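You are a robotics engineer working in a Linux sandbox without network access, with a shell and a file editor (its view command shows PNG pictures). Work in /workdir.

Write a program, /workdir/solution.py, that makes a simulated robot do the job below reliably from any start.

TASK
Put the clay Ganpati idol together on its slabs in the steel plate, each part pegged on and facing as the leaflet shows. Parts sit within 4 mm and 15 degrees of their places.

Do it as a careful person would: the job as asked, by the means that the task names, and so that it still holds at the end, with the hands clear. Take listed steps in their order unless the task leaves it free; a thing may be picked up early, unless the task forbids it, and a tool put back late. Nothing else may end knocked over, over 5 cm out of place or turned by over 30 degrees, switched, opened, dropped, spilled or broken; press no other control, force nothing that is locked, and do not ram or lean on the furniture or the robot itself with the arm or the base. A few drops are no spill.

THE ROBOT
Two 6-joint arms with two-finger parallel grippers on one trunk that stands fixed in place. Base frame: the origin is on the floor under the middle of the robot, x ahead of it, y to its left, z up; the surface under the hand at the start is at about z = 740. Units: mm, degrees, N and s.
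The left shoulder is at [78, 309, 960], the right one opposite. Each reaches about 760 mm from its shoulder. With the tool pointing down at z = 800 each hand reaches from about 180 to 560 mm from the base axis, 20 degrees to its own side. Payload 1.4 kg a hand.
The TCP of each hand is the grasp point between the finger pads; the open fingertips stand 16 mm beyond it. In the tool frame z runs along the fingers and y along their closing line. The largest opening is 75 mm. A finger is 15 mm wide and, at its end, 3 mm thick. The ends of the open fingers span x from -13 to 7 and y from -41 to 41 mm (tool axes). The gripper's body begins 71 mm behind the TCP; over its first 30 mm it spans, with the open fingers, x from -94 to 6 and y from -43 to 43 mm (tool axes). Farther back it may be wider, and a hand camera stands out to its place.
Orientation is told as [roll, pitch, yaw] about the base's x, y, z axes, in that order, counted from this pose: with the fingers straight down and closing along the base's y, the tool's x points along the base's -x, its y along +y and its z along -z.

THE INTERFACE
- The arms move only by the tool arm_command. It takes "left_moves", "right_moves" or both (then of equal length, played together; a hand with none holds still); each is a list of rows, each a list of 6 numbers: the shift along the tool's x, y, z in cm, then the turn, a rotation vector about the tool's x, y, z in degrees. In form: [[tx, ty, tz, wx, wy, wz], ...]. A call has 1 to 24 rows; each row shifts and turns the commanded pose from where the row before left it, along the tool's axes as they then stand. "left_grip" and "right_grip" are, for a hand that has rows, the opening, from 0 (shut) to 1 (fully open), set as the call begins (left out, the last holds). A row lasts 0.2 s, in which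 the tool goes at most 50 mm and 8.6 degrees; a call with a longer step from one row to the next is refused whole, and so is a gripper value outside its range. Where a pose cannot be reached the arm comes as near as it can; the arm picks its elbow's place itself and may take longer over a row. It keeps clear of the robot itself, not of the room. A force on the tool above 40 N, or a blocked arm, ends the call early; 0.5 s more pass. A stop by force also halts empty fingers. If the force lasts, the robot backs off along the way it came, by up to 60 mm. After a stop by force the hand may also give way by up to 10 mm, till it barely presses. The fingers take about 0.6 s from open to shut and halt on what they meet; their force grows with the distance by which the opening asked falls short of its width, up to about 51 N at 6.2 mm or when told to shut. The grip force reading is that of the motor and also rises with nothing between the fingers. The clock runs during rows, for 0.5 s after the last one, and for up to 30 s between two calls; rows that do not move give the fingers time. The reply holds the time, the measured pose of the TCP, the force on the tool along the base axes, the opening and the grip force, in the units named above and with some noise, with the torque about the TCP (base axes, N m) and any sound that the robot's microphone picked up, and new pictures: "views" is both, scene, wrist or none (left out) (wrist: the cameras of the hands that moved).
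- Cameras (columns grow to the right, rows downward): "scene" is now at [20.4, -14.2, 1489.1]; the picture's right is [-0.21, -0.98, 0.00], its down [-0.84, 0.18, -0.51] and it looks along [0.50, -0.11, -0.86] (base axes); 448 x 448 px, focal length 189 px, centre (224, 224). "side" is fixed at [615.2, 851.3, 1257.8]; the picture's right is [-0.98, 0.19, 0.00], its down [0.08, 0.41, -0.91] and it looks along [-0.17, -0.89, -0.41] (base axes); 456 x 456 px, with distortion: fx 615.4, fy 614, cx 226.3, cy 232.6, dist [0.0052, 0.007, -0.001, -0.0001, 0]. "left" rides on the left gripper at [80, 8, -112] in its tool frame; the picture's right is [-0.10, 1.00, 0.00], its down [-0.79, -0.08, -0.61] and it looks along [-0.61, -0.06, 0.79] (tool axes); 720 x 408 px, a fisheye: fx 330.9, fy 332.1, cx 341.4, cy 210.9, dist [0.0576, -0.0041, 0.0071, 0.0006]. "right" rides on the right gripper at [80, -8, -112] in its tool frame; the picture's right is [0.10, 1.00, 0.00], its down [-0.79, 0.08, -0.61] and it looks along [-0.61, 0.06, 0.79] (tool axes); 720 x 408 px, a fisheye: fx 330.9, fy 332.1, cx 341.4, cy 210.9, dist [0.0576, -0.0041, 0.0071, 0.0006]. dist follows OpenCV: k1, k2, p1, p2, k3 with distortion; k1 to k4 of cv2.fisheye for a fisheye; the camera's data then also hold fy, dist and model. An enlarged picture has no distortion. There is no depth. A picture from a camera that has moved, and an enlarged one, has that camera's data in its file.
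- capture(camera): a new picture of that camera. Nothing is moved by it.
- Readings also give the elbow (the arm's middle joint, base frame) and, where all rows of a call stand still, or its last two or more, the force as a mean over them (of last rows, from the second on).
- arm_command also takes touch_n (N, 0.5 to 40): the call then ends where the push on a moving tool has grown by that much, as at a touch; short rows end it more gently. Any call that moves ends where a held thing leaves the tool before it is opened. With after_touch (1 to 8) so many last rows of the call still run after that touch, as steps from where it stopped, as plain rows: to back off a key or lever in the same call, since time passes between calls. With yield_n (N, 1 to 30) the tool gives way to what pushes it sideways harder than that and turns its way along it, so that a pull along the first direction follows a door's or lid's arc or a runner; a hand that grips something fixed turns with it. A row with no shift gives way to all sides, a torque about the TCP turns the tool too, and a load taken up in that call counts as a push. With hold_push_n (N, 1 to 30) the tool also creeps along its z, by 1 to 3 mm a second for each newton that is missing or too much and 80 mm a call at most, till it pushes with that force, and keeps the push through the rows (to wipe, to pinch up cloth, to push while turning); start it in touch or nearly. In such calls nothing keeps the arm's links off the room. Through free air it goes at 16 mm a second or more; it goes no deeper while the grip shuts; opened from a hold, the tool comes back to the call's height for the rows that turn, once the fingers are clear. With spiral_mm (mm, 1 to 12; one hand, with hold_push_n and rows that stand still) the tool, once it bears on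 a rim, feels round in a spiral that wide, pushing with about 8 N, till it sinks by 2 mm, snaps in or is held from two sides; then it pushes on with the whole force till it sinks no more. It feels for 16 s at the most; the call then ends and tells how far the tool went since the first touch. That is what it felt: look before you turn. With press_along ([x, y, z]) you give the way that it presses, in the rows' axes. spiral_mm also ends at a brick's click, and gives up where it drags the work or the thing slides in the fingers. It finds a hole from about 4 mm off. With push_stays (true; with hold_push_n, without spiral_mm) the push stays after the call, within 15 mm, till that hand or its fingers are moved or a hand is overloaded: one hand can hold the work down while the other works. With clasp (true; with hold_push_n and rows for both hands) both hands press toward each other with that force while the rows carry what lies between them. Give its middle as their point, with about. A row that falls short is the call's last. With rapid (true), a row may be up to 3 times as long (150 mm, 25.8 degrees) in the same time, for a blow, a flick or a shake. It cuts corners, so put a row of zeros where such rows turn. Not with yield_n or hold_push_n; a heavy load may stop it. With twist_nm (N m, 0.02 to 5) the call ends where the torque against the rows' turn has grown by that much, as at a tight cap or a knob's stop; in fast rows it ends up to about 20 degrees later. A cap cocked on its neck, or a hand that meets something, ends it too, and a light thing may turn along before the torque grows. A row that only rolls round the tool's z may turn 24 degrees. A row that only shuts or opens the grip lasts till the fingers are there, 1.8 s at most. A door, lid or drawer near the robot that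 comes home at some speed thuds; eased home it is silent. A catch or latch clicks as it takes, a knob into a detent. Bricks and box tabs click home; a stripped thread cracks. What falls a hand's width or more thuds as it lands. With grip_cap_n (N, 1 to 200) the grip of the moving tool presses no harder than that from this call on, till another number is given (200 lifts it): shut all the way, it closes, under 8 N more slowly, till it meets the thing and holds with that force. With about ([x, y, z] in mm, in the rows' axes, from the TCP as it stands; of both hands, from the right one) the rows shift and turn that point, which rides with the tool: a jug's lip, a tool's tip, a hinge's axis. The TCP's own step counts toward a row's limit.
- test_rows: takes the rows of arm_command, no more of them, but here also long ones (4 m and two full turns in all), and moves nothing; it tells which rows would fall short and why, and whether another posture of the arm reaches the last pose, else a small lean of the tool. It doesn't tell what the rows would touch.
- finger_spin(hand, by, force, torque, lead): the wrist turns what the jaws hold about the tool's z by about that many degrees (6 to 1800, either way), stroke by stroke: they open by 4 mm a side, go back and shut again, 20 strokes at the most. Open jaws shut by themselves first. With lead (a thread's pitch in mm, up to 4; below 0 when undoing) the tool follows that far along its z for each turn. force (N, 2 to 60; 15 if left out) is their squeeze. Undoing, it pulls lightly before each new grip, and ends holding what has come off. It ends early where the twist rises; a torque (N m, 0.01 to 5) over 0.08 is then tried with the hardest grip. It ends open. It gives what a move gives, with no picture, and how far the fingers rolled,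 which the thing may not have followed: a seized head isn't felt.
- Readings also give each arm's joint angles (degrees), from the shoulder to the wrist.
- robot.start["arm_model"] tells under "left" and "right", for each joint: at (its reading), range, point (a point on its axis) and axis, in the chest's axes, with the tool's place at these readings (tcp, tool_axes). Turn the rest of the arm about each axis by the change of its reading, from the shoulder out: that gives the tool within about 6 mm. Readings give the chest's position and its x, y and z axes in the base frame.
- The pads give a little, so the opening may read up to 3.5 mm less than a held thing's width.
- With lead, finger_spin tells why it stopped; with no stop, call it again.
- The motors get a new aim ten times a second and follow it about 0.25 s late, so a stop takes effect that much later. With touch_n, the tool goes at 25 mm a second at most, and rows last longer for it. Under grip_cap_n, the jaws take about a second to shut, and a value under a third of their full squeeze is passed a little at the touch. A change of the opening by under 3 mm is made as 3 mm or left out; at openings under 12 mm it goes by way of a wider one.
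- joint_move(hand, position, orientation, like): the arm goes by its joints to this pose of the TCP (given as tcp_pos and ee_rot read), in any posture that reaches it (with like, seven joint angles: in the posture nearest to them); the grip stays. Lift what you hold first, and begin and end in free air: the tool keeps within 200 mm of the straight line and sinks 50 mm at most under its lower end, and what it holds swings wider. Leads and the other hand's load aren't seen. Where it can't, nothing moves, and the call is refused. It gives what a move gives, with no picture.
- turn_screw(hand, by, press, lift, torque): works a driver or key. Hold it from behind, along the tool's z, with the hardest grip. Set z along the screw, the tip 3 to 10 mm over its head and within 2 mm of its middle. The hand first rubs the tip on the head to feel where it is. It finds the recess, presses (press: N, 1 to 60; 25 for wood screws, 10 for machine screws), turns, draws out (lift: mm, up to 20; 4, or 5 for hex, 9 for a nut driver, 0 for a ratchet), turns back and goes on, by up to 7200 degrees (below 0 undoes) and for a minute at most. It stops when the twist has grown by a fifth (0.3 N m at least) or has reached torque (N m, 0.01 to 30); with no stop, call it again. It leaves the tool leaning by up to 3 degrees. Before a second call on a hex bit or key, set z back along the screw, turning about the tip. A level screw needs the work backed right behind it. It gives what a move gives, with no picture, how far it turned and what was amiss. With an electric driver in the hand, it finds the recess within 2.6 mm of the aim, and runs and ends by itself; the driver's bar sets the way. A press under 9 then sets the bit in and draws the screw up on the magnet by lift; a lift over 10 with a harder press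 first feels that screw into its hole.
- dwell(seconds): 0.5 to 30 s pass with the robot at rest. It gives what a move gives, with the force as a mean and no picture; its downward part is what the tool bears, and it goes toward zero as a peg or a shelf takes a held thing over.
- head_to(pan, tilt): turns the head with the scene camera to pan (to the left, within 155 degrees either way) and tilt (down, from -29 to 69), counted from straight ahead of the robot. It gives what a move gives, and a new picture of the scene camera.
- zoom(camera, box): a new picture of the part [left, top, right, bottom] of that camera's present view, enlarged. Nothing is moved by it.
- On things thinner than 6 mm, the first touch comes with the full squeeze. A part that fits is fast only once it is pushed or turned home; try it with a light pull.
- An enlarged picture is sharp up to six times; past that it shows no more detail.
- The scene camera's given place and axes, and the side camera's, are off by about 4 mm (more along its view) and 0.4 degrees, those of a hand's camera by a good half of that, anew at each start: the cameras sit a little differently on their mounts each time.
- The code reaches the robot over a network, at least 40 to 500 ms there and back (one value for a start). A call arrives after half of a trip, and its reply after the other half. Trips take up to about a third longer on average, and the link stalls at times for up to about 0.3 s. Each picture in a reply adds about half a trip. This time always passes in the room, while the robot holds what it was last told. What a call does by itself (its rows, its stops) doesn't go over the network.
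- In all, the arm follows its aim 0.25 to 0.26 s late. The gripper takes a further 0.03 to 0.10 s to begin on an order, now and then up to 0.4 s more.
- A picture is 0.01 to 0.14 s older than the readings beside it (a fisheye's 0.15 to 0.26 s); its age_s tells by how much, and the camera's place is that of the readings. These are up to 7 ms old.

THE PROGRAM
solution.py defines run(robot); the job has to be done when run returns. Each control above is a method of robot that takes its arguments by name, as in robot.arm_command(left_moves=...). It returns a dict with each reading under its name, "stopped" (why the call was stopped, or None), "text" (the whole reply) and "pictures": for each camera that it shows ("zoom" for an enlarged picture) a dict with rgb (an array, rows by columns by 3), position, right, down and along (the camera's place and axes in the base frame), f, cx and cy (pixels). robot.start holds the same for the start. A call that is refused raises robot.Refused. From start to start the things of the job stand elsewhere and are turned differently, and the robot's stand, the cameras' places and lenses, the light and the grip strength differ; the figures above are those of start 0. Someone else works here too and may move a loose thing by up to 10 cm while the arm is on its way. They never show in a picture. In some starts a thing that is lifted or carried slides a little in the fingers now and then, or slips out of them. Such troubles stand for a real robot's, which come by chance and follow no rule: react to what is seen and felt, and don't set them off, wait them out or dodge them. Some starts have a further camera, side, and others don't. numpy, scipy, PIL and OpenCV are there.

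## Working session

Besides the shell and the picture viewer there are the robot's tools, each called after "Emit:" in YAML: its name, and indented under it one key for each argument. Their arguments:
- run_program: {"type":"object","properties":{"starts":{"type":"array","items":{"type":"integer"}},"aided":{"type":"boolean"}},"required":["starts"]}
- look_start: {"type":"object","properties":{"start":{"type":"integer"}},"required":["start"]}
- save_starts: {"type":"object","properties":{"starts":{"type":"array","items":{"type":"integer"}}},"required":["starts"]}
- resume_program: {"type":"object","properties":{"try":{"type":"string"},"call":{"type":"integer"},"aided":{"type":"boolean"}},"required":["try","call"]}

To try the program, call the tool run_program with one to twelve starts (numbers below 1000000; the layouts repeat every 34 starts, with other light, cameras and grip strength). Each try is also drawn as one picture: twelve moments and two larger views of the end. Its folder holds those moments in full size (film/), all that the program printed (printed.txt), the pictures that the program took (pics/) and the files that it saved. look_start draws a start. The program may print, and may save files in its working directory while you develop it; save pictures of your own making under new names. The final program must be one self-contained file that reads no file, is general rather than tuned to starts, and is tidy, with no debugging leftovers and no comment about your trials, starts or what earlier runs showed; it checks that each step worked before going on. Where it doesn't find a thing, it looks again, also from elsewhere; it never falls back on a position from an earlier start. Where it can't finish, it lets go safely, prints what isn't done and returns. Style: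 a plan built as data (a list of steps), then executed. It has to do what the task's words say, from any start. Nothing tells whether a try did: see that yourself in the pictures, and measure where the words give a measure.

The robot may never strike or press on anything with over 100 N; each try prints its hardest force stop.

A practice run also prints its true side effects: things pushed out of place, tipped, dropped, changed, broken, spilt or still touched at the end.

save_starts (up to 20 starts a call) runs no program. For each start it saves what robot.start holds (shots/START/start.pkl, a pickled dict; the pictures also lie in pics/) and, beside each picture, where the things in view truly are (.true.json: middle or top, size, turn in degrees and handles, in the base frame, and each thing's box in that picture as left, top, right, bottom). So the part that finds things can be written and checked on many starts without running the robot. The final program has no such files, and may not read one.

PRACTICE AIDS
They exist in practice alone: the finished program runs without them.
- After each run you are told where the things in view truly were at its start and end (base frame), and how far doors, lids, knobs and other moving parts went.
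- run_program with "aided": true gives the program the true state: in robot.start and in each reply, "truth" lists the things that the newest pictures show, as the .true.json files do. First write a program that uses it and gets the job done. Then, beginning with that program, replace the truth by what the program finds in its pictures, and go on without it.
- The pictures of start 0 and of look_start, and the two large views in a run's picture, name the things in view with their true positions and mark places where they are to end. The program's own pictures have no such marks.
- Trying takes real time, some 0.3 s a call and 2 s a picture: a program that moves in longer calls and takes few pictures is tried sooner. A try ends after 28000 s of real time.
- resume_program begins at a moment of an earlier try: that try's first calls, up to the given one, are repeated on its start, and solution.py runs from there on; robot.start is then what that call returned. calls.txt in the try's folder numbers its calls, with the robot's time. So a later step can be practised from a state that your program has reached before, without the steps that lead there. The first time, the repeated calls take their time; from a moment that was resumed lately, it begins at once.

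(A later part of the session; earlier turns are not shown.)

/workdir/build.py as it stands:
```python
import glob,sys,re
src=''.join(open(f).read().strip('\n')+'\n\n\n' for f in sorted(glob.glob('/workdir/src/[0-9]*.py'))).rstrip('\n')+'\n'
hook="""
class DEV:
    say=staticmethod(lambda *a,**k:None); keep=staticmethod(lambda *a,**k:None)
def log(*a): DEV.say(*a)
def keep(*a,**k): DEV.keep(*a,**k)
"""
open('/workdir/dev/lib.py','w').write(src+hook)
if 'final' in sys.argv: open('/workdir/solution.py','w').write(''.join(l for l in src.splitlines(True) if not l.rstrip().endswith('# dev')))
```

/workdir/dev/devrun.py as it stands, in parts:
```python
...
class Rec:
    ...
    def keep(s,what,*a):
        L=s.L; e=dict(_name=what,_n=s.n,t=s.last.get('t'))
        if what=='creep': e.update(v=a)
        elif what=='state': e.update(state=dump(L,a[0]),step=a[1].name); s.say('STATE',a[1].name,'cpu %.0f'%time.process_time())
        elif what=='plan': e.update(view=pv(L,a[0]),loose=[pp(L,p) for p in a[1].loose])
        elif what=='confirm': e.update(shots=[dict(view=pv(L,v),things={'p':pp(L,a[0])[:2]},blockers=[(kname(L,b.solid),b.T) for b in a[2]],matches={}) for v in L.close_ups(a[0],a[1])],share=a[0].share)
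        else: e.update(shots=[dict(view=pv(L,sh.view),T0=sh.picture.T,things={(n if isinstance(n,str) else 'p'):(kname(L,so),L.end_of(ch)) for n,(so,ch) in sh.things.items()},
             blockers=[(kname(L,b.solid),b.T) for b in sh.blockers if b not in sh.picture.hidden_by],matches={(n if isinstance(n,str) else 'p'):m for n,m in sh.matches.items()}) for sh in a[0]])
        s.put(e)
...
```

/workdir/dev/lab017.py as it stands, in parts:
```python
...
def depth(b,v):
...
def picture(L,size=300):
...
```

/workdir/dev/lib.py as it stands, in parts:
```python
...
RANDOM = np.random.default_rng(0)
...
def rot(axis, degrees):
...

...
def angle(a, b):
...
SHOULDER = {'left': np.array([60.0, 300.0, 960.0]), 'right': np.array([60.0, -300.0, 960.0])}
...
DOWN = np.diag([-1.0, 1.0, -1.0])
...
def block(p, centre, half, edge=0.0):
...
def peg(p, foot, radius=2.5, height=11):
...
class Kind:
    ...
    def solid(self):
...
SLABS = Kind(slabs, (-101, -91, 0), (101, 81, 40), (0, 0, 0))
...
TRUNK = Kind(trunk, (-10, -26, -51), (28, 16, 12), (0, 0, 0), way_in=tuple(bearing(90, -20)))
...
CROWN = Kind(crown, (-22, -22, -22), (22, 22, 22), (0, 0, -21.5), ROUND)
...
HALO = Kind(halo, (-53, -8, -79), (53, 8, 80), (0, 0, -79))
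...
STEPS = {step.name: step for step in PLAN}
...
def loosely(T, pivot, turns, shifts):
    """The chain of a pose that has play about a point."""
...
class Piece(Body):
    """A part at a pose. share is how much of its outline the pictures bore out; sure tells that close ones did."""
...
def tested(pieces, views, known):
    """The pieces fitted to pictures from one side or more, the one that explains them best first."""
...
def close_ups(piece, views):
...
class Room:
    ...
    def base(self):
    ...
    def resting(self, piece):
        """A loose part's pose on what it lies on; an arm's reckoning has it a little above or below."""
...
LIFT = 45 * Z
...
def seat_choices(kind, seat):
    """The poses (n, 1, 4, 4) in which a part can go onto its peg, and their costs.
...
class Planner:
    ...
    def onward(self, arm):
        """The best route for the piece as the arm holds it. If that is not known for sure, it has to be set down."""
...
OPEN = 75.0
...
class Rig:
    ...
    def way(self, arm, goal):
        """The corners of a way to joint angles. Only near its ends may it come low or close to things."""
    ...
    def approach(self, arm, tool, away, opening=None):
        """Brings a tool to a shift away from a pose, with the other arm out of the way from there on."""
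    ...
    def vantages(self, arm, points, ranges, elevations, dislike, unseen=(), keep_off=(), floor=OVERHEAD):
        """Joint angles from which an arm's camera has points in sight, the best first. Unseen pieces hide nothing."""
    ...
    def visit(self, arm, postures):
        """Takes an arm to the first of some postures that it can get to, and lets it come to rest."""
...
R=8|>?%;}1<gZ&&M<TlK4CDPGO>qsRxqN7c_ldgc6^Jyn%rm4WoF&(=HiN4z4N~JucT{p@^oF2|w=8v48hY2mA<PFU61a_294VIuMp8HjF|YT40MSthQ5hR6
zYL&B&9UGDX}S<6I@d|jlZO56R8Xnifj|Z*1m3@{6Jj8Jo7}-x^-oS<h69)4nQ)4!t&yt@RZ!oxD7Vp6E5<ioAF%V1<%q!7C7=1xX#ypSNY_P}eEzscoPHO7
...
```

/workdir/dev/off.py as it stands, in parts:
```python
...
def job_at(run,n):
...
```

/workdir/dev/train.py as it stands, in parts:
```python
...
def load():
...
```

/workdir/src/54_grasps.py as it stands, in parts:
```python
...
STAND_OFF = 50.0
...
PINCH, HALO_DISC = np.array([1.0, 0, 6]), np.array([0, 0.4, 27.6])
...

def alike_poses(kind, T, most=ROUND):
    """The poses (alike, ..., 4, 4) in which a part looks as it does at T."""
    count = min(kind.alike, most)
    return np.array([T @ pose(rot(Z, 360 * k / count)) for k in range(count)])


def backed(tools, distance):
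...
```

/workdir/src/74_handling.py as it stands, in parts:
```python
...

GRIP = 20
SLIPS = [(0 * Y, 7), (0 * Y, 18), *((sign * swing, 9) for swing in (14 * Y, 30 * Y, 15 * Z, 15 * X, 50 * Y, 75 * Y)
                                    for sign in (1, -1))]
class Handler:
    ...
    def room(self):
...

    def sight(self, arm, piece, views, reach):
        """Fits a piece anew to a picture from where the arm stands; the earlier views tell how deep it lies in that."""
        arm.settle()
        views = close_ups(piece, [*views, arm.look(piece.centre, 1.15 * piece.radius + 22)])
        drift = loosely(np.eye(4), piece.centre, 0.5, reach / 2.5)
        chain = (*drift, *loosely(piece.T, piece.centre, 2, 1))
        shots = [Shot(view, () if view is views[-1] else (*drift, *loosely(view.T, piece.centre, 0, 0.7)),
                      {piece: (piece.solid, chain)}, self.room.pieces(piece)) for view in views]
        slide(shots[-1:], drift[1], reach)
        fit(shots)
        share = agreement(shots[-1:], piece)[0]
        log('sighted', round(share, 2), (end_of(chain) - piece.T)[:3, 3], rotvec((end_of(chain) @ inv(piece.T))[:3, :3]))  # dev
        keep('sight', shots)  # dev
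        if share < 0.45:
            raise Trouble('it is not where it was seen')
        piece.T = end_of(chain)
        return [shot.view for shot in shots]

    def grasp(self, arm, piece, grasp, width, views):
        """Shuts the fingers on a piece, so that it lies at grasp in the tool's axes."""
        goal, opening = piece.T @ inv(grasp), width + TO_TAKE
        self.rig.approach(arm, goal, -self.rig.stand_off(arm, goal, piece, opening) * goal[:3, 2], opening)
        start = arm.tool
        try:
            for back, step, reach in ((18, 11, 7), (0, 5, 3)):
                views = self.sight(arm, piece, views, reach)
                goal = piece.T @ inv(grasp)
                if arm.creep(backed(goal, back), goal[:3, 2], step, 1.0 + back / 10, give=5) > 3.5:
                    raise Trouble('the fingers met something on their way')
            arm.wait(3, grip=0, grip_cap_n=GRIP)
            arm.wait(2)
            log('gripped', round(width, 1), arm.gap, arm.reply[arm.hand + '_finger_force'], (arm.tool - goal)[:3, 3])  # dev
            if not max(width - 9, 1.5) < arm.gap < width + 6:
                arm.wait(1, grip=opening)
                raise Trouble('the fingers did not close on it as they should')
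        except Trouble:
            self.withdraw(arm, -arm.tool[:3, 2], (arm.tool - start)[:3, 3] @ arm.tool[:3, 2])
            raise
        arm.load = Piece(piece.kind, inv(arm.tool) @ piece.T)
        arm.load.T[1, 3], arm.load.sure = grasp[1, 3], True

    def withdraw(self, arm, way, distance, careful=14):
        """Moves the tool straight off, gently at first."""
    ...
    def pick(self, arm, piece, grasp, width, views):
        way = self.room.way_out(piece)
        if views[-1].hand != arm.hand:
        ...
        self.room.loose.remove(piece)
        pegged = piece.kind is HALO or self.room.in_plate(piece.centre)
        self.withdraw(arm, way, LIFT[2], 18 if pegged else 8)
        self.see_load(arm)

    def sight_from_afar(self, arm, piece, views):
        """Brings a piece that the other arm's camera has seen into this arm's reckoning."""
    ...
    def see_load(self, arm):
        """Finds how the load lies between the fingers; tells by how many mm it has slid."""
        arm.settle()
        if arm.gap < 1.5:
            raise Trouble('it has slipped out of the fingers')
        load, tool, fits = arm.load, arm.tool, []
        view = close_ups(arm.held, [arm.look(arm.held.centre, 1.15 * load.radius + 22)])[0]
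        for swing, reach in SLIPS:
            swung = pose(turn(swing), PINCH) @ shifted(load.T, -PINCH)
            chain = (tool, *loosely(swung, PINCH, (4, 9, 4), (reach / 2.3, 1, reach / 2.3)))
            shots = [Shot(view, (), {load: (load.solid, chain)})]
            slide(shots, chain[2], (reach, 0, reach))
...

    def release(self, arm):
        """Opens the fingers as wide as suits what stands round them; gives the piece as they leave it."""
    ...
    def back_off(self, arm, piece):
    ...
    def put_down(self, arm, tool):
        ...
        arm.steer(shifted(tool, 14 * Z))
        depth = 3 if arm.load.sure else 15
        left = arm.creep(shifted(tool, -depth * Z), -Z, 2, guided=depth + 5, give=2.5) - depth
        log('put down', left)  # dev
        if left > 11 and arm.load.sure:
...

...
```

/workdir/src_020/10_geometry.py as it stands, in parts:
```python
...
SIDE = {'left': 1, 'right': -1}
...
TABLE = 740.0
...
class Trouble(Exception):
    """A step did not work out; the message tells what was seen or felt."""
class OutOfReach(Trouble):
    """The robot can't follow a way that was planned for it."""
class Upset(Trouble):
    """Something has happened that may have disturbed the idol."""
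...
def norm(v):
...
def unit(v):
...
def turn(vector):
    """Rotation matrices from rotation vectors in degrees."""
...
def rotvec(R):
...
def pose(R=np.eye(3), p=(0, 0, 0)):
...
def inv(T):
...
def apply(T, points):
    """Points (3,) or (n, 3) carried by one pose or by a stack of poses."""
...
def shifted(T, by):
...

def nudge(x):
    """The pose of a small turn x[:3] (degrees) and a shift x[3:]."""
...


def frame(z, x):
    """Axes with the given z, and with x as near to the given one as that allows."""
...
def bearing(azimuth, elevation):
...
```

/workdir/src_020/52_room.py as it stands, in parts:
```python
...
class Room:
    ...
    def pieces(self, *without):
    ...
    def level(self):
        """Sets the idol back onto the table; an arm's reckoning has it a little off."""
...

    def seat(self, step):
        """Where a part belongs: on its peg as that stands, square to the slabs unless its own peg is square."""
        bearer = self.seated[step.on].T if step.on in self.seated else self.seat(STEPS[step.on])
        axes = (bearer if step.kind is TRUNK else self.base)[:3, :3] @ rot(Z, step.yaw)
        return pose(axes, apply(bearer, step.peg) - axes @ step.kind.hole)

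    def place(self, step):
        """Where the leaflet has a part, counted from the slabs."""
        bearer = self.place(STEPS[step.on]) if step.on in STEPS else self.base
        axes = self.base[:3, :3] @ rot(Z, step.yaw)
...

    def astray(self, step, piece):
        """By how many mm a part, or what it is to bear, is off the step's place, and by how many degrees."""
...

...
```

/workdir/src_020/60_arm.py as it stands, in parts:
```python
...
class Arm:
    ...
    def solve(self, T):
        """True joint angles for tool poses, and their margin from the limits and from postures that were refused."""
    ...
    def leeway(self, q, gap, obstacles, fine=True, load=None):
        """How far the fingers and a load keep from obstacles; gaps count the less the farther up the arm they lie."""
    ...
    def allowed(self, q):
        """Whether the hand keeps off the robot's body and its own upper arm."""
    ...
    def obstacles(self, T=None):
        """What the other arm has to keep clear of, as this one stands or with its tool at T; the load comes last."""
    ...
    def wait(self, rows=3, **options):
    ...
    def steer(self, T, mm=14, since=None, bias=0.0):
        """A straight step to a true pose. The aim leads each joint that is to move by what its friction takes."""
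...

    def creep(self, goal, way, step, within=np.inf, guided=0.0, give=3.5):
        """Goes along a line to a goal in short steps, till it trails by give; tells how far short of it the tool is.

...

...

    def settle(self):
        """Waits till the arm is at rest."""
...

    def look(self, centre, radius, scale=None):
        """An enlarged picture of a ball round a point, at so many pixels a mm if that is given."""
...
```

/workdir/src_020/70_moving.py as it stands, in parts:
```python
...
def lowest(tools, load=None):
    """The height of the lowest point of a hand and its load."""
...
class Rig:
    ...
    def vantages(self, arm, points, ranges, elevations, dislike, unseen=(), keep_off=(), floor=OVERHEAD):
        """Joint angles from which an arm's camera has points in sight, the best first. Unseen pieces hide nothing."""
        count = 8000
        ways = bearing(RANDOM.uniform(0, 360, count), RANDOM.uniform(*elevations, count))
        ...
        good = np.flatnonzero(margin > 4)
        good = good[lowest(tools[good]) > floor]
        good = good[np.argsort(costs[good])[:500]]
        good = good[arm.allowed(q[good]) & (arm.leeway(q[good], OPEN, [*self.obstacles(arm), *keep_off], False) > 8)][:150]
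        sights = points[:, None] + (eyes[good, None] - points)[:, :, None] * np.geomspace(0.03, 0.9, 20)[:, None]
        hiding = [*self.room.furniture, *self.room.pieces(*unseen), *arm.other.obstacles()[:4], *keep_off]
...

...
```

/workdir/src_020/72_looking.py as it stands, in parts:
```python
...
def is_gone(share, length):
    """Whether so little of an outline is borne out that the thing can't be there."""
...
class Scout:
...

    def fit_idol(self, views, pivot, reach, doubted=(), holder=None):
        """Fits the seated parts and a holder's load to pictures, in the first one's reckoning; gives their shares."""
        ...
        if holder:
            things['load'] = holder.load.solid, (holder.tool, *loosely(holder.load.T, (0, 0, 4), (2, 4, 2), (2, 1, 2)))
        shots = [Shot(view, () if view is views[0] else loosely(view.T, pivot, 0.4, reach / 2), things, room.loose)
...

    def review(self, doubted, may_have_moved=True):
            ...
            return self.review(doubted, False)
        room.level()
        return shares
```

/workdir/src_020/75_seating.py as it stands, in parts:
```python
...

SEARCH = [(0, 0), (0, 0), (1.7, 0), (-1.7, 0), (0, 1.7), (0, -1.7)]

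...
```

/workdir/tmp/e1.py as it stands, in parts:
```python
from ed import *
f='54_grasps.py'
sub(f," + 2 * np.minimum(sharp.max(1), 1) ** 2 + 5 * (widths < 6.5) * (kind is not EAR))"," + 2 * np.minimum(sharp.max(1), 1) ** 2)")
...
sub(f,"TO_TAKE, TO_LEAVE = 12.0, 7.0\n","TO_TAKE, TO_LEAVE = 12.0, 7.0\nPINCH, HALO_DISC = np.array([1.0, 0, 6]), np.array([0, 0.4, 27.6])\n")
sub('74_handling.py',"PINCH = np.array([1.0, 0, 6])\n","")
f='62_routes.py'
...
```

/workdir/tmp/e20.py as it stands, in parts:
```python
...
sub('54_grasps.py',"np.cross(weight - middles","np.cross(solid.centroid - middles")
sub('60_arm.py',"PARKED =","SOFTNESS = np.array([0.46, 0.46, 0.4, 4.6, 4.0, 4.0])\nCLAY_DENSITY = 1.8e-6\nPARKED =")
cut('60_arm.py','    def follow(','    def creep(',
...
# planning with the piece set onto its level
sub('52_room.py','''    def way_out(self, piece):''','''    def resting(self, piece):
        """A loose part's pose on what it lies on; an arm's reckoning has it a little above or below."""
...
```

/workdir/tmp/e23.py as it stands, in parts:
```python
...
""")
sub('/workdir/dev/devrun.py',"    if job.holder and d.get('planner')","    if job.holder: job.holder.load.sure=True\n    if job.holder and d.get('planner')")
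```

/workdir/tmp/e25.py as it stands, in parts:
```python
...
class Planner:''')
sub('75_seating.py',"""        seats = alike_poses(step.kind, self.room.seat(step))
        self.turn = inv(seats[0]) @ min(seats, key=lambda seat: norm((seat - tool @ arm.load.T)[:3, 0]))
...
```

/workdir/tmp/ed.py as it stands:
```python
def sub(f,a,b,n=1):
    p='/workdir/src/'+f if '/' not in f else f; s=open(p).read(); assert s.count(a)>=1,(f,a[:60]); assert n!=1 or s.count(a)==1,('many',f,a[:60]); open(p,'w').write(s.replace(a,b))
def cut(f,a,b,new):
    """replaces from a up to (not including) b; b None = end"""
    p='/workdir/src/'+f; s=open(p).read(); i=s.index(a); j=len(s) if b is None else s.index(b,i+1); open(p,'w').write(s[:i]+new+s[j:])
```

```bash
cd /workdir/tmp && cat > e21.py <<'E'
from ed import *
sub('10_geometry.py','''def nudge(x):''','''def turned(T, vector, pivot):
    return pose(turn(vector), pivot) @ shifted(T, -pivot)


def nudge(x):''')
cut('60_arm.py','    def creep(self','    def settle','''    def creep(self, goal, way, step, within=np.inf, guided=0.0, give=3.5, point=0 * Z, feel=()):
        """Goes along a line to a goal in short steps, till it trails by give; tells how far short of it the tool is.

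        A point of the tool gets within so many mm of its line before the goal, or before a last stretch on which
        something guides it. Held up at the mouth of that stretch, it tries the sideways shifts in feel."""
        def on_line(short):
            return shifted(goal, -short * way)

        told, bias, waits, feel = (goal - self.tool)[:3, 3] @ way, np.zeros(6), 0, list(feel)
        for count in range(70):
            off = apply(goal, point) - apply(self.tool, point)
            left, aside = off @ way, norm(np.cross(off, way))
            keep('creep', left, aside, left - told, self.force)  # dev
            free = left > guided - 3.5 or not guided
            linger = free and left < guided + 1 and aside > within and waits < 6
            if left - told > give:
                if free and feel:
                    self.steer(shifted(on_line(told), feel.pop(0)), 1.5, None, bias)
                    continue
                self.steer(shifted(self.tool, 0.5 * way), 2, self.model.solve(shifted(self.tool, 0.5 * way))[0])
                break
            if left < 0.7 and not linger:
                break
            if count and free:
                bias += 0.2 * (self.model.solve(on_line(left))[0] - self.q)
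            since = None if free else self.model.solve(on_line(told))[0]
            waits += linger
            told -= 0 if linger else min(step, left - guided if left > guided + 1 else left)
            self.steer(on_line(told), max(step / 2, 1), since, bias)
        return left

''')
sub('52_room.py','''    def seat(self, step):
        """Where a part belongs: on its peg as that stands, square to the slabs unless its own peg is square."""
        bearer = self.seated[step.on].T if step.on in self.seated else self.seat(STEPS[step.on])
''','''    def seat(self, step, bearer=None):
        """Where a part belongs: on its peg as that stands, square to the slabs unless its own peg is square."""
        if bearer is None:
            bearer = self.seated[step.on].T if step.on in self.seated else self.seat(STEPS[step.on])
''')
cut('52_room.py','''        bearer = self.place(STEPS[step.on])''','''    def astray''','''        return self.seat(step, self.place(STEPS[step.on]) if step.on in STEPS else self.base)

''')
sub('54_grasps.py','''def alike_poses(''','''def squared(kind, grasp):
    """A part's pose in the tool's axes once the pads have shut on it: the halo's flat faces turn into them."""
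    if kind is not HALO or abs(grasp[1, 1]) < 0.95:
        return grasp
    grasp = turned(grasp, np.degrees(np.cross(grasp[:3, 1] * np.sign(grasp[1, 1]), Y)), PINCH)
    return shifted(grasp, -apply(grasp, HALO_DISC)[1] * Y)


def alike_poses(''')
f='74_handling.py'
sub(f,'GRIP = 20\n','GRIP, FIRM_GRIP = 20, 48\n')
sub(f,'''    def sight(self, arm, piece, views, reach):
        """Fits a piece anew to a picture from where the arm stands; the earlier views tell how deep it lies in that."""
        arm.settle()
        views = close_ups(piece, [*views, arm.look(piece.centre, 1.15 * piece.radius + 22)])
''','''    def sight(self, arm, piece, earlier, reach, needed=True):
        """Fits a piece anew to a picture from where the arm stands; earlier views tell how deep it lies in that."""
        arm.settle()
        views = close_ups(piece, [*earlier, arm.look(piece.centre, 1.15 * piece.radius + 22)])
        hiding = [*self.room.pieces(piece), *self.room.furniture]
''')
sub(f,"{piece: (piece.solid, chain)}, self.room.pieces(piece)) for view in views]","{piece: (piece.solid, chain)}, hiding) for view in views]")
sub(f,'''        if share < 0.45:
            raise Trouble('it is not where it was seen')
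''','''        if share < 0.45:
            if needed:
                raise Trouble('it is not where it was seen')
            return earlier
''')
sub(f,"views = self.sight(arm, piece, views, reach)\n","views = self.sight(arm, piece, views, reach, needed=not arm.other.load)\n")
sub(f,"if not max(width - 9, 1.5) < arm.gap < width + 6:","if not (6 if piece.kind is HALO else max(width - 8, 1.5)) < arm.gap < width + 4:")
sub(f,'''        arm.load = Piece(piece.kind, inv(arm.tool) @ piece.T)
        arm.load.T[1, 3], arm.load.sure = grasp[1, 3], True
''','''        held = inv(arm.tool) @ piece.T
        arm.load = Piece(piece.kind, squared(piece.kind, shifted(held, (grasp - held)[1, 3] * Y)))
        arm.load.sure = True
        if piece.kind is HALO:
            arm.wait(2, grip=0, grip_cap_n=FIRM_GRIP)
''')
sub(f,'''        self.withdraw(arm, way, LIFT[2], 18 if pegged else 8)
        self.see_load(arm)
''','''        self.withdraw(arm, way, LIFT[2], 18 if pegged else 8)
        if self.see_load(arm) > 6:
            arm.load.sure = False
''')
sub(f,'''        """Finds how the load lies between the fingers; tells by how many mm it has slid."""''','''        """Finds how the load lies between the fingers; tells by how many mm it has slid.

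        The halo's disc is seen edge-on, which tells nothing."""''')
sub(f,'''        load, tool, fits = arm.load, arm.tool, []
''','''        load, tool, fits = arm.load, arm.tool, []
        if load.kind is HALO and abs(load.T[1, 1]) > 0.95:
            return 0.0
''')
sub(f,'''            swung = pose(turn(swing), PINCH) @ shifted(load.T, -PINCH)
            chain = (tool, *loosely(swung, PINCH, (4, 9, 4), (reach / 2.3, 1, reach / 2.3)))
''','''            chain = (tool, *loosely(turned(load.T, swing, PINCH), PINCH, (4, 9, 4), (reach / 2.3, 1, reach / 2.3)))
''')
sub(f,'''        depth = 3 if arm.load.sure else 15
        left = arm.creep(shifted(tool, -depth * Z), -Z, 2, guided=depth + 5, give=2.5) - depth
''','''        depth = 5 if arm.load.sure else 15
        left = arm.creep(shifted(tool, -depth * Z), -Z, 2, guided=depth + 8, give=4) - depth
''')
f='72_looking.py'
sub(f,"def fit_idol(self, views, pivot, reach, doubted=(), holder=None):","def fit_idol(self, views, pivot, reach, doubted=(), holder=None, swing=4.0):")
sub(f,"loosely(holder.load.T, (0, 0, 4), (2, 4, 2), (2, 1, 2)))","loosely(holder.load.T, PINCH, (2, swing, 2), (2, 1, 2)))")
sub(f,'''        room.level()
        return shares
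''','''        for name in doubted:
            if shares[name][0] < 0.5 and room.seated[name].kind not in (SLABS, TRUNK):
                shares[name] = max(shares[name][0], self.seek_turned(room.seated[name], views)), shares[name][1]
        room.level()
        return shares

    def seek_turned(self, piece, views):
        """Gives the share of a seated part that has turned on its peg, and its pose then; or else 0."""
        foot, yaws = apply(piece.T, piece.kind.hole), np.arange(0, 360 / piece.kind.alike, 24)
        best = tested([Piece(piece.kind, turned(piece.T, yaw * Z, foot)) for yaw in yaws], close_ups(piece, views),
                      self.room.pieces(piece))[0]
        log('turned', round(best.share, 2), rotvec((best.T @ inv(piece.T))[:3, :3]))  # dev
        if best.share < 0.65:
            return 0.0
        piece.T = best.T
        return best.share
''')
cut('75_seating.py','SEARCH =',None,'''SEARCH = [(0, 0, 0), (0, 0, 0), (2, 0, 0), (-2, 0, 0), (0, 2, 0), (0, -2, 0)]
FEEL = 0.85 * np.sqrt(np.arange(8))[:, None] * bearing(137.5 * np.arange(8), 0)


class Seating:
    """Puts the part that an arm holds on the peg of a step, while the other arm's camera watches.

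    While it is wary, it stops at pictures that leave a doubt. swing is by how much the part's turn between the
    fingers may be off."""

    def __init__(self, handler, step, arm, tool, wary):
        self.handler, self.rig, self.room, self.step, self.arm = handler, handler.rig, handler.room, step, arm
        seats = seat_choices(step.kind, self.room.seat(step))[0][:, 0]
        self.turn = inv(seats[0]) @ seats[norm(rotvec((inv(seats) @ tool @ arm.load.T)[:, :3, :3])).argmin()]
        self.wary, self.swing = wary, 4.0

    @property
    def seat(self):
        return self.room.seat(self.step) @ self.turn

    @property
    def foot(self):
        return apply(self.seat, self.step.kind.hole)

    @property
    def hole(self):
        """The part's hole in the tool's axes."""
        return apply(self.arm.load.T, self.step.kind.hole)

    @property
    def out(self):
        return -self.room.seat(self.step)[:3, :3] @ self.step.kind.way_in

    def tool(self, height=0.0):
        """The tool's pose with the part at a height over its seat."""
        return shifted(self.seat @ inv(self.arm.load.T), height * self.out)

    def misfit(self):
        """How far the held part's hole lies over its peg's foot, and beside the peg."""
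        off = apply(self.arm.tool, self.hole) - self.foot
        return off @ self.out, norm(np.cross(off, self.out))

    def carry_out(self):
        arm, handler, step, clear = self.arm, self.handler, self.step, self.step.length + 25
        if step.kind is HALO:
            self.show()
        self.rig.approach(arm, self.tool(), clear * self.out)
        if handler.see_load(arm) > 3.5 and self.wary:
            raise Trouble('it has slid in the fingers')
        width, heights = (24, (25, 45, 65)) if step.kind is HALO else (7, (5, step.length + 5))
        self.post_watcher(self.tool(), width, heights)
        self.observe(8)
        arm.steer(self.tool(clear))
        try:
            if not any(self.lower(frame(self.out, X) @ offset) for offset in SEARCH):
                raise Upset('it does not go onto its peg')
        except Trouble:
            if arm.gap > 1.5:
                handler.withdraw(arm, self.out, clear - self.misfit()[0])
            raise
        if step.on in STEPS:
            self.straighten()
        self.room.seated[step.name] = piece = handler.release(arm)
        handler.back_off(arm, piece)
        piece.share = self.observe(3)
        self.room.level()

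    def show(self):
        """Holds the halo up beside the idol, which hides its foot at the seat, to learn how it hangs in the fingers."""
        arm = self.arm
        shifts = [(ahead, SIDE[arm.hand] * aside, 50) for aside in (115, 90, -115) for ahead in (0, -35, 30)]
        for tool in shifted(self.tool(), np.array(shifts)):
            q, margin = arm.solve(tool[None])
            if margin[0] > 3 and arm.allowed(q)[0] and arm.leeway(q, OPEN, self.room.obstacles(), True, arm.load)[0] > 6:
                self.rig.approach(arm, tool, 0 * Z)
                self.post_watcher(tool, 24, (0, 50, 100), 300)
                if min(self.observe(8), self.observe(3)) > 0.55:
                    self.swing = 0.25
                return

    def post_watcher(self, tool, width, heights, nearest=190):
        """Brings the other camera to see the part's foot along the fingers' closing line, which their own can't."""
        def dislike(ways, _):
            return 5 * (1 - (ways @ tool[:3, 1]) ** 2) + 2 * (ways @ self.out) ** 2

        arm = self.arm
        ring = width * bearing(np.arange(0, 360, 90), 0) @ frame(self.out, tool[:3, 1]).T
        points = np.concatenate([apply(tool, self.hole) + height * self.out + ring for height in heights])
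        holder = [*arm.obstacles(tool)[:4], *arm.obstacles(backed(tool, 1.4 * STAND_OFF))[:4]]
        self.rig.visit(arm.other, self.rig.vantages(arm.other, points, (nearest, nearest + 190), (6, 60), dislike,
                                                    keep_off=holder, floor=TABLE + 45))

    def observe(self, reach):
        """Fits the idol and the part to a picture from each hand; gives the part's share."""
        arm, name = self.arm, self.step.name
        arm.settle()
        part = arm.held if arm.load else self.room.seated[name]
        centre = (self.foot + part.centre) / 2
        radius = max(norm(part.centre - centre) + part.radius + 8, 72)
        views = [hand.look(centre, radius, 2.6 if radius < 90 else 2) for hand in (arm, arm.other)]
        shares = self.handler.scout.fit_idol(views, self.foot, reach, [name], arm if arm.load else None, self.swing)
        log('shares', shares['load' if arm.load else name][0], shares[self.step.on][0],  # dev
            np.array(self.misfit() if arm.load else self.room.astray(self.step, self.room.seated[name])))  # dev
        if arm.load and self.wary and is_gone(*shares[self.step.on]):
            raise Upset(f'the {self.step.on} cannot be made out')
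        return shares['load' if arm.load else name][0]

    def lower(self, offset):
        """One try to slide the part onto its peg; tells whether it is so far on that it may be let go."""
        arm, length, down = self.arm, self.step.length, -self.out
        above = self.misfit()[0] > length + 7
        arm.creep(self.tool(length + 7), down if above else -down, 6 if above else 3, 1.5, give=8, point=self.hole)
        if self.observe(3) < 0.35 and self.wary:
            raise Trouble('it does not lie in the fingers as it did')
        if arm.solve(np.array([self.tool(), self.tool(length)]))[1].min() < 1:
            raise OutOfReach('the arm cannot hold it square to its seat')
        left = arm.creep(shifted(self.tool(-1), offset), down, 2.2, 0.8, length + 2.5, point=self.hole,
                         feel=FEEL @ frame(down, X).T)
        log('lowered', left - 1)  # dev
        for give in (7, 11, None):
            self.observe(3)
            height, beside = self.misfit()
            if not (give and 2.2 < height < length - 2 and beside < 3.5):
                return height < (3 if self.step.kind is TRUNK else length - 5) and beside < 5
            arm.creep(self.tool(-1), down, 2.2, guided=length + 10, give=give, point=self.hole)

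    def straighten(self):
        """Leads the part round with the one that bears it, if that has turned on its own peg."""
        arm, bearer = self.arm, self.room.seated[self.step.on]
        yaw = rotvec((bearer.T @ inv(self.room.place(STEPS[self.step.on])))[:3, :3])[2]
        straight = turned(bearer.T, -yaw * Z, apply(bearer.T, bearer.kind.hole))
        goal, middle = self.room.seat(self.step, straight) @ self.turn @ inv(arm.load.T), arm.load.centre
        move = apply(goal, middle) - apply(self.tool(), middle)
        if norm(move) > 1.3 and arm.solve(goal)[1] > 1:
            log('straighten', yaw, move)  # dev
            arm.creep(goal, unit(move), 1.5, give=5, point=middle)
            self.observe(3)
''')
sub('/workdir/dev/devrun.py',"for b in sh.blockers if b not in sh.picture.hidden_by]","for b in sh.blockers if b not in sh.picture.hidden_by and hasattr(b,'solid')]")
E
python e21.py && cd .. && python build.py && sed -n '/^class Body/,/^class Box/p;/^class Box/,$p' src/40_solids.py | head -90
```

```text
class Body:
    """A solid at a pose."""
    solid: Solid
    T: np.ndarray

    @property
    def centre(self):
        return apply(self.T, self.solid.centre)

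    @property
    def radius(self):
        return self.solid.radius

    def distance(self, points):
        return self.solid.distance((points - self.T[:3, 3]) @ self.T[:3, :3])

    def looms(self, eye):
        """The angle from its middle within which it lies for an eye."""
        share = self.solid.radius / norm(self.centre - eye)
        return np.degrees(np.arcsin(share)) if share < 1 else 180

    def hides(self, points, eye, within=0.8):
        R, p = self.T[:3, :3], self.T[:3, 3]
        return self.solid.crossed((points - p) @ R, unit(eye - points) @ R, norm(eye - points) - 35, within)

    def rim(self, eye, others=(), spacing=1.5, view=None):
        """Its outline from an eye as far as the others leave it in view: points, and normals square to the sight."""
        points, normals = self.solid.rim(apply(inv(self.T), eye), spacing)
        points, normals = apply(self.T, points), normals @ self.T[:3, :3].T
        if view:
            seen = view.covers(view.project(points))
            points, normals = points[seen], normals[seen]
        for other in others:
            apart = angle(other.centre - eye, self.centre - eye)
            if other is not self and apart < self.looms(eye) + other.looms(eye):
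                seen = ~other.hides(points, eye)
                points, normals = points[seen], normals[seen]
        ways = unit(eye - points)
        return points, unit(normals - ways * np.einsum('ij,ij->i', normals, ways)[:, None])
```

```bash
cd /workdir && grep -n -A22 "^class Box" src/*.py | cut -d- -f3- | head -40; grep -n -A16 "def crossed" src/40_solids.py; grep -n "def straighten\|def show\|def seek_turned" src/*.py; grep -n -B1 -A32 "^def post_on" src/48_survey.py
```

```text
src/48_survey.py:7:class Box:
    T: np.ndarray
    half: np.ndarray

    @property
    def centre(self):
        return self.T[:3, 3]

    @property
    def radius(self):
        return norm(self.half)

    @classmethod
    def standing(cls, centre, size, yaw, top):
        return cls(pose(rot(Z, yaw), (*centre, top - 100)), np.array([size[0] / 2, size[1] / 2, 100]))

    def distance(self, points):
        return block((points - self.T[:3, 3]) @ self.T[:3, :3], 0, self.half)


def level_at(boards, points):
    """The height of the table, or of the last of the boards, under points."""
    level = np.full(np.shape(points)[:-1], TABLE)
103:    def crossed(self, starts, ways, far, within):
104-        """Whether rays come nearer to the solid than within, from just past their starts up to a distance."""
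105-        middle = np.einsum('ij,ij->i', self.centre - starts, ways)
106-        chord = (self.radius + within) ** 2 - norm(self.centre - starts) ** 2 + middle ** 2
107-        half = np.sqrt(np.maximum(chord, 0))
108-        at, end = np.maximum(middle - half, 1), np.minimum(middle + half, far)
109-        hit, going = np.zeros(len(starts), bool), np.flatnonzero(at < end)
110-        while len(going):
111-            cell = (starts[going] + at[going, None] * ways[going] - self.low) / self.step
112-            inner = np.clip(np.rint(cell), 0, self.last)
113-            gap = self.grid[tuple(inner.astype(int).T)]
114-            hit[going] = gap < within
115-            at[going] += np.maximum(np.maximum(gap, norm(cell - inner) * self.step) - within, 2 * self.step)
116-            going = going[~hit[going] & (at[going] < end[going])]
117-        return hit
118-
119-    def rim(self, eye, spacing):
src/30_camera.py:69:    def shows(self, uv, border=2):
src/72_looking.py:57:        def shows(piece, known):
src/72_looking.py:247:    def seek_turned(self, piece, views):
src/75_seating.py:70:    def show(self):
src/75_seating.py:129:    def straighten(self):
101-
102:def post_on(board):
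103-    """The square post near the far left corner of the left board."""
104-    yaw = (np.degrees(np.arctan2(board.T[1, 0], board.T[0, 0])) + 45) % 90 - 45
105-    return Box.standing((board.centre + rot(Z, yaw) @ [137.5, 56.5, 0])[:2], (22, 22), yaw, BOARD + 69)
106-
107-
108-def find_furniture(plan, base):
109-    """The boards, and boxes round what else is in the way: pegs and post on the boards, cloth, pots, the leaflet."""
110-    r, g, b = np.moveaxis(np.log(cv2.GaussianBlur(plan.rgb, (0, 0), 1) + np.float32(8)), 2, 0)
111-    clay = grown(plan.clay > 0.5, 3)
112-    plate = cv2.circle(np.zeros(clay.shape, np.uint8), np.int32(plan.project(base[:3, 3] + 12 * Z)), 190, 1, -1) > 0
113-    ground = np.median((r - g)[plan.rgb.any(2) & (r > 4.6)])
114-    ruddy = grown(grown((r - g > ground + 0.2) & ~plate, -2), 2)
115-    boards, others, on_board = [], [], np.zeros(clay.shape, np.uint8)
116-    for blob in blobs(grown(grown(ruddy, 5), -5), 1500):
117-        centre, size, yaw = cv2.minAreaRect(np.float32(plan.on_level(pixels_of(blob), BOARD - 4)[:, :2]))
118-        if min(size) > 120 and blob.sum() > 0.7 * 1.44 * size[0] * size[1] and np.median((g - b)[blob]) > 0.12:
119-            boards.append(Box.standing(centre, size, yaw, BOARD))
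120-            cv2.fillConvexPoly(on_board, cv2.convexHull(np.int32(pixels_of(blob))), 1)
121-        elif min(size) > 35 and centre[0] > base[0, 3] - 200:
122-            others.append(Box.standing(centre, np.subtract(size, 16), yaw, TABLE + 32))
123-    tan = grown(on_board, -3) & ~clay & (g - b > 0.25) & (g > np.median(g[on_board > 0]) + 0.2) & ~ruddy
124-    posts = [post_on(board) for board in boards if board.centre[1] > base[1, 3]]
125-    for blob in blobs(tan, 15):
126-        points = plan.on_level(pixels_of(blob), BOARD)
127-        foot = points[norm(points - plan.eye) < norm(points - plan.eye).min() + 3].mean(0)
128-        if all(post.distance(foot) > 20 for post in posts):
129-            others.append(Box.standing(foot[:2], (6, 6), 0, BOARD + 12))
130-    ink = cv2.morphologyEx(g, cv2.MORPH_BLACKHAT, np.ones((7, 7), np.uint8)) > 0.1
131-    ink &= ~(plate | grown(clay | ruddy | (on_board > 0) | ~plan.rgb.any(2), 7))
132-    return boards, [*posts, *others, find_leaflet(plan.on_level(pixels_of(ink), TABLE), base)]
133-
134-
```

```bash
cd /workdir/tmp && cat > e22.py <<'E'
from ed import *
sub('48_survey.py','''        return block((points - self.T[:3, 3]) @ self.T[:3, :3], 0, self.half)
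''','''        return block((points - self.T[:3, 3]) @ self.T[:3, :3], 0, self.half)

    def looms(self, _):
        return 180

    def hides(self, points, eye):
        starts, ways = apply(inv(self.T), points), (eye - points) @ self.T[:3, :3] + 1e-9
        faces = (np.array([-self.half, self.half])[:, None] - starts) / ways
        return faces.min(0).max(1, initial=0) < faces.max(0).min(1, initial=1)
''')
sub('74_handling.py',"hiding = [*self.room.pieces(piece), *self.room.furniture]","hiding = [*self.room.pieces(piece), *(post for post in self.room.furniture if post.half[0] < 15)]")
E
python e22.py; cd ..; python build.py; bash dev/say.sh 020_start48 880 1000 | cut -c1-140; cat tmp/p1.py
```

```text
885 t1249 put down -1.59
891 t1259 STATE blessing arm cpu 157
900 t1268 seen blessing_arm True 0.93 [ 0.8  0.6 -1.4]
900 t1268 direct [(17.0, 'left'), (4.4, 'right')]
900 t1268 PICK blessing_arm right 20 14
912 t1296 sighted 0.99 [2.4 0.9 2.6] [ 0.6 -0.3  0.1]
919 t1308 sighted 0.93 [ 0.4 -0.2 -0.2] [-0.1  0.2  0.1]
926 t1316 sighted 0.91 [-1.2  0.6 -0.2] [ 0.  -0.1  0.1]
932 t1326 gripped 20.0 18.9 16.1 [-0.8  2.9  0.7]
939 t1336 load 1 0.9 [ 1.4  0.7 -0.4] [ 5.2 -9.7 -2.5] 18.9
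939 t1336 STATE blessing arm cpu 169
939 t1336 onward [(2.2, 'seat')]
946 t1346 load 1 0.82 [1.3 0.2 2. ] [ 2.  -3.  -2.2] 18.6
946 t1346 TROUBLE blessing arm the left camera cannot get there
948 t1348 STATE blessing arm cpu 169
948 t1348 onward [(36.8, 'rest'), (13.3, 'rest'), (9.0, 'rest')]
956 t1361 load 1 0.96 [-0.7  0.2 -0. ] [ 0.1 -0.4  0.1] 18.6
967 t1380 put down 0.46
974 t1391 STATE blessing arm cpu 173
986 t1408 seen blessing_arm True 0.98 [-2.3 -1.5 -1.2]
986 t1408 direct [(17.1, 'left'), (8.3, 'right')]
986 t1408 PICK blessing_arm right 20 14
996 t1434 sighted 0.95 [4.3 0.5 0.8] [ 0.6 -0.3  0.3]
"""p1.py run:call[:kind] ... first_grasp at a logged state"""
import sys,time; sys.path.insert(0,'/workdir/dev')
from off import *
np.set_printoptions(precision=1,suppress=True,linewidth=200)
L=[]; lib.DEV.say=lambda *a:L.append(' '.join(map(str,a)).replace('np.float64','').replace("'",'').replace('(','').replace(')',''))
for a in sys.argv[1:]:
    run,n,*k=a.split(':'); job,st=job_at(run,int(n)); room=job.room; A=job.rig.arms
    if k: st=STEPS[k[0]]
    p=max([p for p in room.loose if p.kind is st.kind],key=lambda p:p.share); p.sure=True
    for rep in range(2):
        L.clear(); t=time.process_time(); P=Planner(A,room,st,p,[]); f=P.first_grasp()
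        if f: G=inv(f[1]); T=P.lying@G; o='%s pad %s z %s y %s w%.0f'%(f[0].hand,apply(G,PINCH),T[:3,2],T[:3,1],f[2])
        else: h=P.hindrance(); o='NONE, hindrance %s'%(h and h[0].kind.shape.__name__)
        print(a,p.centre.round(),'%.0fs'%(time.process_time()-t),o,'|',' '.join(l for l in L if '[]' not in l),flush=True)
```

```bash
cd /workdir && cat > tmp/w48.py <<'E'
import sys,time; sys.path.insert(0,'/workdir/dev')
from off import *
job,st=job_at('020_start48',948); rig=job.rig; L,R=rig.arms
print('left q',L.q,'tool',L.tool[:3,3],'right q',R.q,R.tool[:3,3],R.tool[:3,2], 'barred',L.barred)
r=job.planner.onward(R)
s=Seating(job.handler,st,R,R.tool,True)
def visit(arm,post):
    print('vantages',len(post))
    for q in post[:6]:
        w=rig.way(arm,q); print(q,arm.model.tool(q)[:3,3],None if w is None else len(w))
rig.visit=visit
s.post_watcher(s.tool(),7,(5,15))
print('leeway now',L.leeway(L.q[None],L.gap,rig.obstacles(L)))
E
python tmp/w48.py
```

```text
left q [ 99.8  -9.6 104.8  74.8  -0.    0.3] tool [  17.3  524.7 1016.5] right q [ 38.1  49.3  72.9  73.  -19.5 -79.7] [ 419.6 -123.9  851. ] [ 0.  -0.4 -0.9] barred []
onward [(np.float64(34.8), 'rest'), (np.float64(11.3), 'rest'), (np.float64(7.0), 'rest')]
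vantages 0
leeway now [16.]
```

```bash
cd /workdir/tmp && cat > e23.py <<'E'
from ed import *
cut('70_moving.py','''        good = good[lowest(tools[good]) > floor]''','''        sights =''','''        good, obstacles, free = good[lowest(tools[good]) > floor], [*self.obstacles(arm), *keep_off], []
        for batch in np.array_split(good[np.argsort(costs[good])], 1 + len(good) // 300):
            if len(free) < 80:
                free += list(batch[arm.allowed(q[batch]) & (arm.leeway(q[batch], OPEN, obstacles, False) > 8)])
        good = np.array(free[:150], int)
''')
E
python e23.py; cd ..; python build.py; python tmp/w48.py; cat > tmp/w48b.py <<'E'
exec(open('/workdir/tmp/w48.py').read().split("def visit")[0])
for o in R.obstacles(): print(type(o).__name__,o.centre,o.radius)
print(R.obstacles()[0].balls)
E
python tmp/w48b.py | tail -22
```

```text
left q [ 99.8  -9.6 104.8  74.8  -0.    0.3] tool [  17.3  524.7 1016.5] right q [ 38.1  49.3  72.9  73.  -19.5 -79.7] [ 419.6 -123.9  851. ] [ 0.  -0.4 -0.9] barred []
onward [(np.float64(34.8), 'rest'), (np.float64(11.3), 'rest'), (np.float64(7.0), 'rest')]
vantages 0
leeway now [16.]
left q [ 99.8  -9.6 104.8  74.8  -0.    0.3] tool [  17.3  524.7 1016.5] right q [ 38.1  49.3  72.9  73.  -19.5 -79.7] [ 419.6 -123.9  851. ] [ 0.  -0.4 -0.9] barred []
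onward [(np.float64(34.8), 'rest'), (np.float64(11.3), 'rest'), (np.float64(7.0), 'rest')]
Balls [ 274.9 -107.7 1081.3] 308.71669373638616
Body [420.7 -76.  966. ] 123.78126595560016
Body [379.8 -89.7 860.1] 64.5440839521069
Body [414.9 -70.9 852. ] 64.5440839521069
Piece [ 404.8 -128.6  843. ] 36.15120715388674
[[ 100.8 -251.7 1004.3   70. ]
 [ 131.2 -227.8 1037.5   70. ]
 [ 161.6 -203.9 1070.8   70. ]
 [ 192.  -180.  1104.    70. ]
 [ 222.4 -156.1 1137.3   70. ]
 [ 256.7 -129.2 1168.9   65. ]
 [ 287.5 -105.  1146.7   65. ]
 [ 318.3  -80.9 1124.4   65. ]
 [ 349.1  -56.7 1102.1   65. ]
 [ 379.9  -32.5 1079.8   65. ]
 [ 410.7   -8.3 1057.6   65. ]
 [ 394.8   -0.1 1030.5   62. ]
 [ 369.3   31.5  993.7   65. ]]
```

```bash
cd /workdir && cat > tmp/w48b.py <<'E'
exec(open('/workdir/tmp/w48.py').read().split("def visit")[0])
tool=s.tool(); print(R.solve(tool), R.solve(backed(tool,70)))
arm=L; count=8000; c=s.foot
for rng,el in (((190,380),(6,60)),((190,500),(6,80))):
    ways = bearing(RANDOM.uniform(0, 360, count), RANDOM.uniform(*el, count)); d=RANDOM.uniform(*rng,count); eyes=c+ways*d[:,None]
    axes = frame(-ways, RANDOM.normal(size=ways.shape)) @ rot(X, -RANDOM.uniform(10, 18, count)); tools = pose(axes, eyes) @ inv(arm.model.mount)
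    q,m=arm.solve(tools); g=m>4; print(g.sum()); g&=lowest(tools)>TABLE+45; print(g.sum()); g&=arm.allowed(q); print(g.sum())
    for name,o in (('room',rig.room.obstacles()),('now',R.obstacles()),('seat',R.obstacles(tool)[:4]),('back',R.obstacles(backed(tool,70))[:4])):
        ok=arm.leeway(q[g],OPEN,o,False)>8; print(name,ok.sum()); g[g]=ok
    print(eyes[g][:5],d[g][:5])
E
python tmp/w48b.py | tail -22
```

```text
onward [(np.float64(34.8), 'rest'), (np.float64(11.3), 'rest'), (np.float64(7.0), 'rest')]
(array([ 39. ,  55.6,  70.4,  72.1, -22.3, -75.8]), np.float64(12.967626820361886)) (array([ 42.2,  57.6,  52.3,  89.5, -21.2, -72.5]), np.float64(-4.403791099979401))
1449
1223
978
room 969
now 15
seat 1
back 1
[[483.  221.8 828.9]] [362.5]
1075
965
697
room 686
now 66
seat 51
back 26
[[ 147.9  180.3 1050.7]
 [ 405.1  345.8  924.7]
 [ 168.3 -145.3  907.5]
 [ 307.8  306.   950.7]
 [ 215.5  293.7  967.6]] [478.9 494.2 263.2 474.1 496. ]
```

```bash
cd /workdir/tmp && cat > e24.py <<'E'
from ed import *
sub('75_seating.py','(nearest, nearest + 190), (6, 60)','(nearest, 540), (6, 72)')
sub('70_moving.py','count = 8000','count = 12000')
E
python e24.py; cd ..; python build.py; python tmp/w48.py; python tmp/p1.py 020_start37:1800 2>&1 | cut -c1-250; cat > tmp/c37.py <<'E'
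import sys,time; sys.path.insert(0,'/workdir/dev')
from off import *
job,st=job_at('020_start37',1800); room=job.room
for p in room.loose: print(p.kind.shape.__name__,p.centre,p.sure,round(angle(p.T[:3,2],Z)))
for b in room.boards+room.furniture: print(b.centre,b.half,np.degrees(np.arctan2(b.T[1,0],b.T[0,0])).round())
print(room.base[:3,3])
E
python tmp/c37.py
```

```text
left q [ 99.8  -9.6 104.8  74.8  -0.    0.3] tool [  17.3  524.7 1016.5] right q [ 38.1  49.3  72.9  73.  -19.5 -79.7] [ 419.6 -123.9  851. ] [ 0.  -0.4 -0.9] barred []
onward [(np.float64(34.8), 'rest'), (np.float64(11.3), 'rest'), (np.float64(7.0), 'rest')]
vantages 69
[ -2.8  26.5 107.4  43.3 -58.9  81.4] [408.4 167.4 875.5] 2
[ -5.4  13.2 129.3  15.8 -55.8  73.6] [383.2 158.9 869.2] 2
[-18.2  22.9 162.1 -64.4 -54.2 -74.6] [265.1  67.6 877.3] 2
[-12.9  14.1 157.4 -43.7 -55.3 -43.1] [288.1  93.4 872.1] 2
[-12.    7.9 163.  -42.  -55.3 -43.9] [263.9 102.7 877. ] 2
[  2.   14.1 123.5  36.4 -58.2  72.6] [360.9 196.1 881.1] 2
leeway now [16.]
020_start37:1800 [ 732. -551.  762.] 6s NONE, hindrance None | 
020_start37:1800 [ 732. -551.  762.] 4s NONE, hindrance None | 
modak [ 345.4 -668.8  765.9] True 1
halo [ 637.2 -597.7  831.5] True 1
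crown [ 731.8 -550.8  762.1] True 1
[490.6  63.9 652. ] [125.  162.5 100. ] 90.0
[ 506.  -546.2  652. ] [128.1 163.  100. ] 90.0
[628.5 119.6 721. ] [ 11.  11. 100.] -0.0
[747.6 345.4 672. ] [ 94.8  98.4 100. ] 13.0
[536.9 124.4 664. ] [  3.   3. 100.] -0.0
[ 555.5 -612.1  664. ] [  3.   3. 100.] -0.0
[ 890.7 -248.5  791.9] [228 100 200] -97.0
[ 533.4 -240.4  740. ]
```

```bash
cd /workdir && sed -n '/^def crown/,/^def /p' src/42_shapes.py; cat > tmp/c37.py <<'E'
import sys,time; sys.path.insert(0,'/workdir/dev')
from off import *
np.set_printoptions(precision=1,suppress=True,linewidth=200)
job,st=job_at('020_start37',1800); room=job.room; arm=job.rig.arms[1]
p=[p for p in room.loose if p.kind is CROWN][0]; p.T=room.resting(p)
out=p.centre-SHOULDER['right']; az=np.degrees(np.arctan2(out[1],out[0]))
for label,obst in (('all',room.obstacles(p)),('no halo',room.obstacles(p,*[o for o in room.loose if o.kind is HALO]))):
  for h in (8,14,20,26,32,38):
    n=40000; tilt=RANDOM.uniform(40,75,n); yaw=RANDOM.normal(0,12,n); roll=RANDOM.normal(0,14,n); depth=RANDOM.uniform(8,14,n)
    axes=rot(Z,az+yaw)@rot(Y,-tilt)@DOWN@rot(Z,roll); c=np.r_[p.centre[:2],740+h]
    T=pose(axes,c-np.einsum('nij,nj->ni',axes,np.c_[RANDOM.uniform(-3,5,n),0*depth,depth]))
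    q,m=arm.solve(T); m2=arm.solve(shifted(T,LIFT))[1]; m3=arm.solve(backed(T,50))[1]; g=np.flatnonzero((m>2.5)&(m2>2.5)&(m3>2.5))[:3000]
    w=2*np.hypot(*p.solid.points[abs(p.solid.points[:,2]+21.5-h)<2.5,:2].T).max()
    gap=arm.leeway(q[g],w+12,obst) if len(g) else np.array([-9]); k=gap.argmax()
    print(label,h,'w%.0f'%w,len(g),(gap>0.3).sum(),'best gap %.1f'%gap[k],*( (np.array([tilt[g[k]],yaw[g[k]],roll[g[k]],depth[g[k]],m[g[k]]]),) if len(g) else ()))
E
python tmp/c37.py
```

```text
def crown(p):
    return lathe(p, (21.6, -22), (21.8, -12.9), (17.7, -11), (18.2, -5.2), (13.3, -2), (13.6, 2.5), (8.0, 7.5),
                 (7.6, 11.0), (3.1, 15.2), (1.1, 21.3))


def modak(p):
all 8 w44 3000 0 best gap -12.1 [ 63.2   2.9 -40.3  13.7   9.9]
all 14 w36 3000 0 best gap -7.8 [ 62.2  14.6 -45.   12.9  12.4]
all 20 w33 3000 0 best gap -4.5 [ 63.8  -4.5 -49.6  10.    3.1]
all 26 w27 3000 0 best gap -2.8 [ 63.3  15.3 -47.4  12.5  16.4]
all 32 w16 3000 0 best gap -1.0 [ 61.6   1.1 -38.9  10.    4.4]
all 38 w8 3000 3 best gap 6.9 [ 62.5  -3.3 -60.1   9.8   7.6]
no halo 8 w44 3000 0 best gap -12.5 [64.8 -5.2 44.9 13.7 15.8]
no halo 14 w36 3000 0 best gap -7.9 [ 66.7  10.2 -56.9  12.7  21.9]
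no halo 20 w33 3000 0 best gap -6.5 [ 61.8 -15.9  37.2  10.3   4.5]
no halo 26 w27 3000 0 best gap -1.3 [ 60.6   6.5 -42.1   9.8   4. ]
no halo 32 w16 3000 2 best gap 6.1 [ 59.4  13.9 -51.   10.1   6.5]
no halo 38 w8 3000 8 best gap 3.7 [ 61.6   3.  -43.6  10.3   8.2]
```

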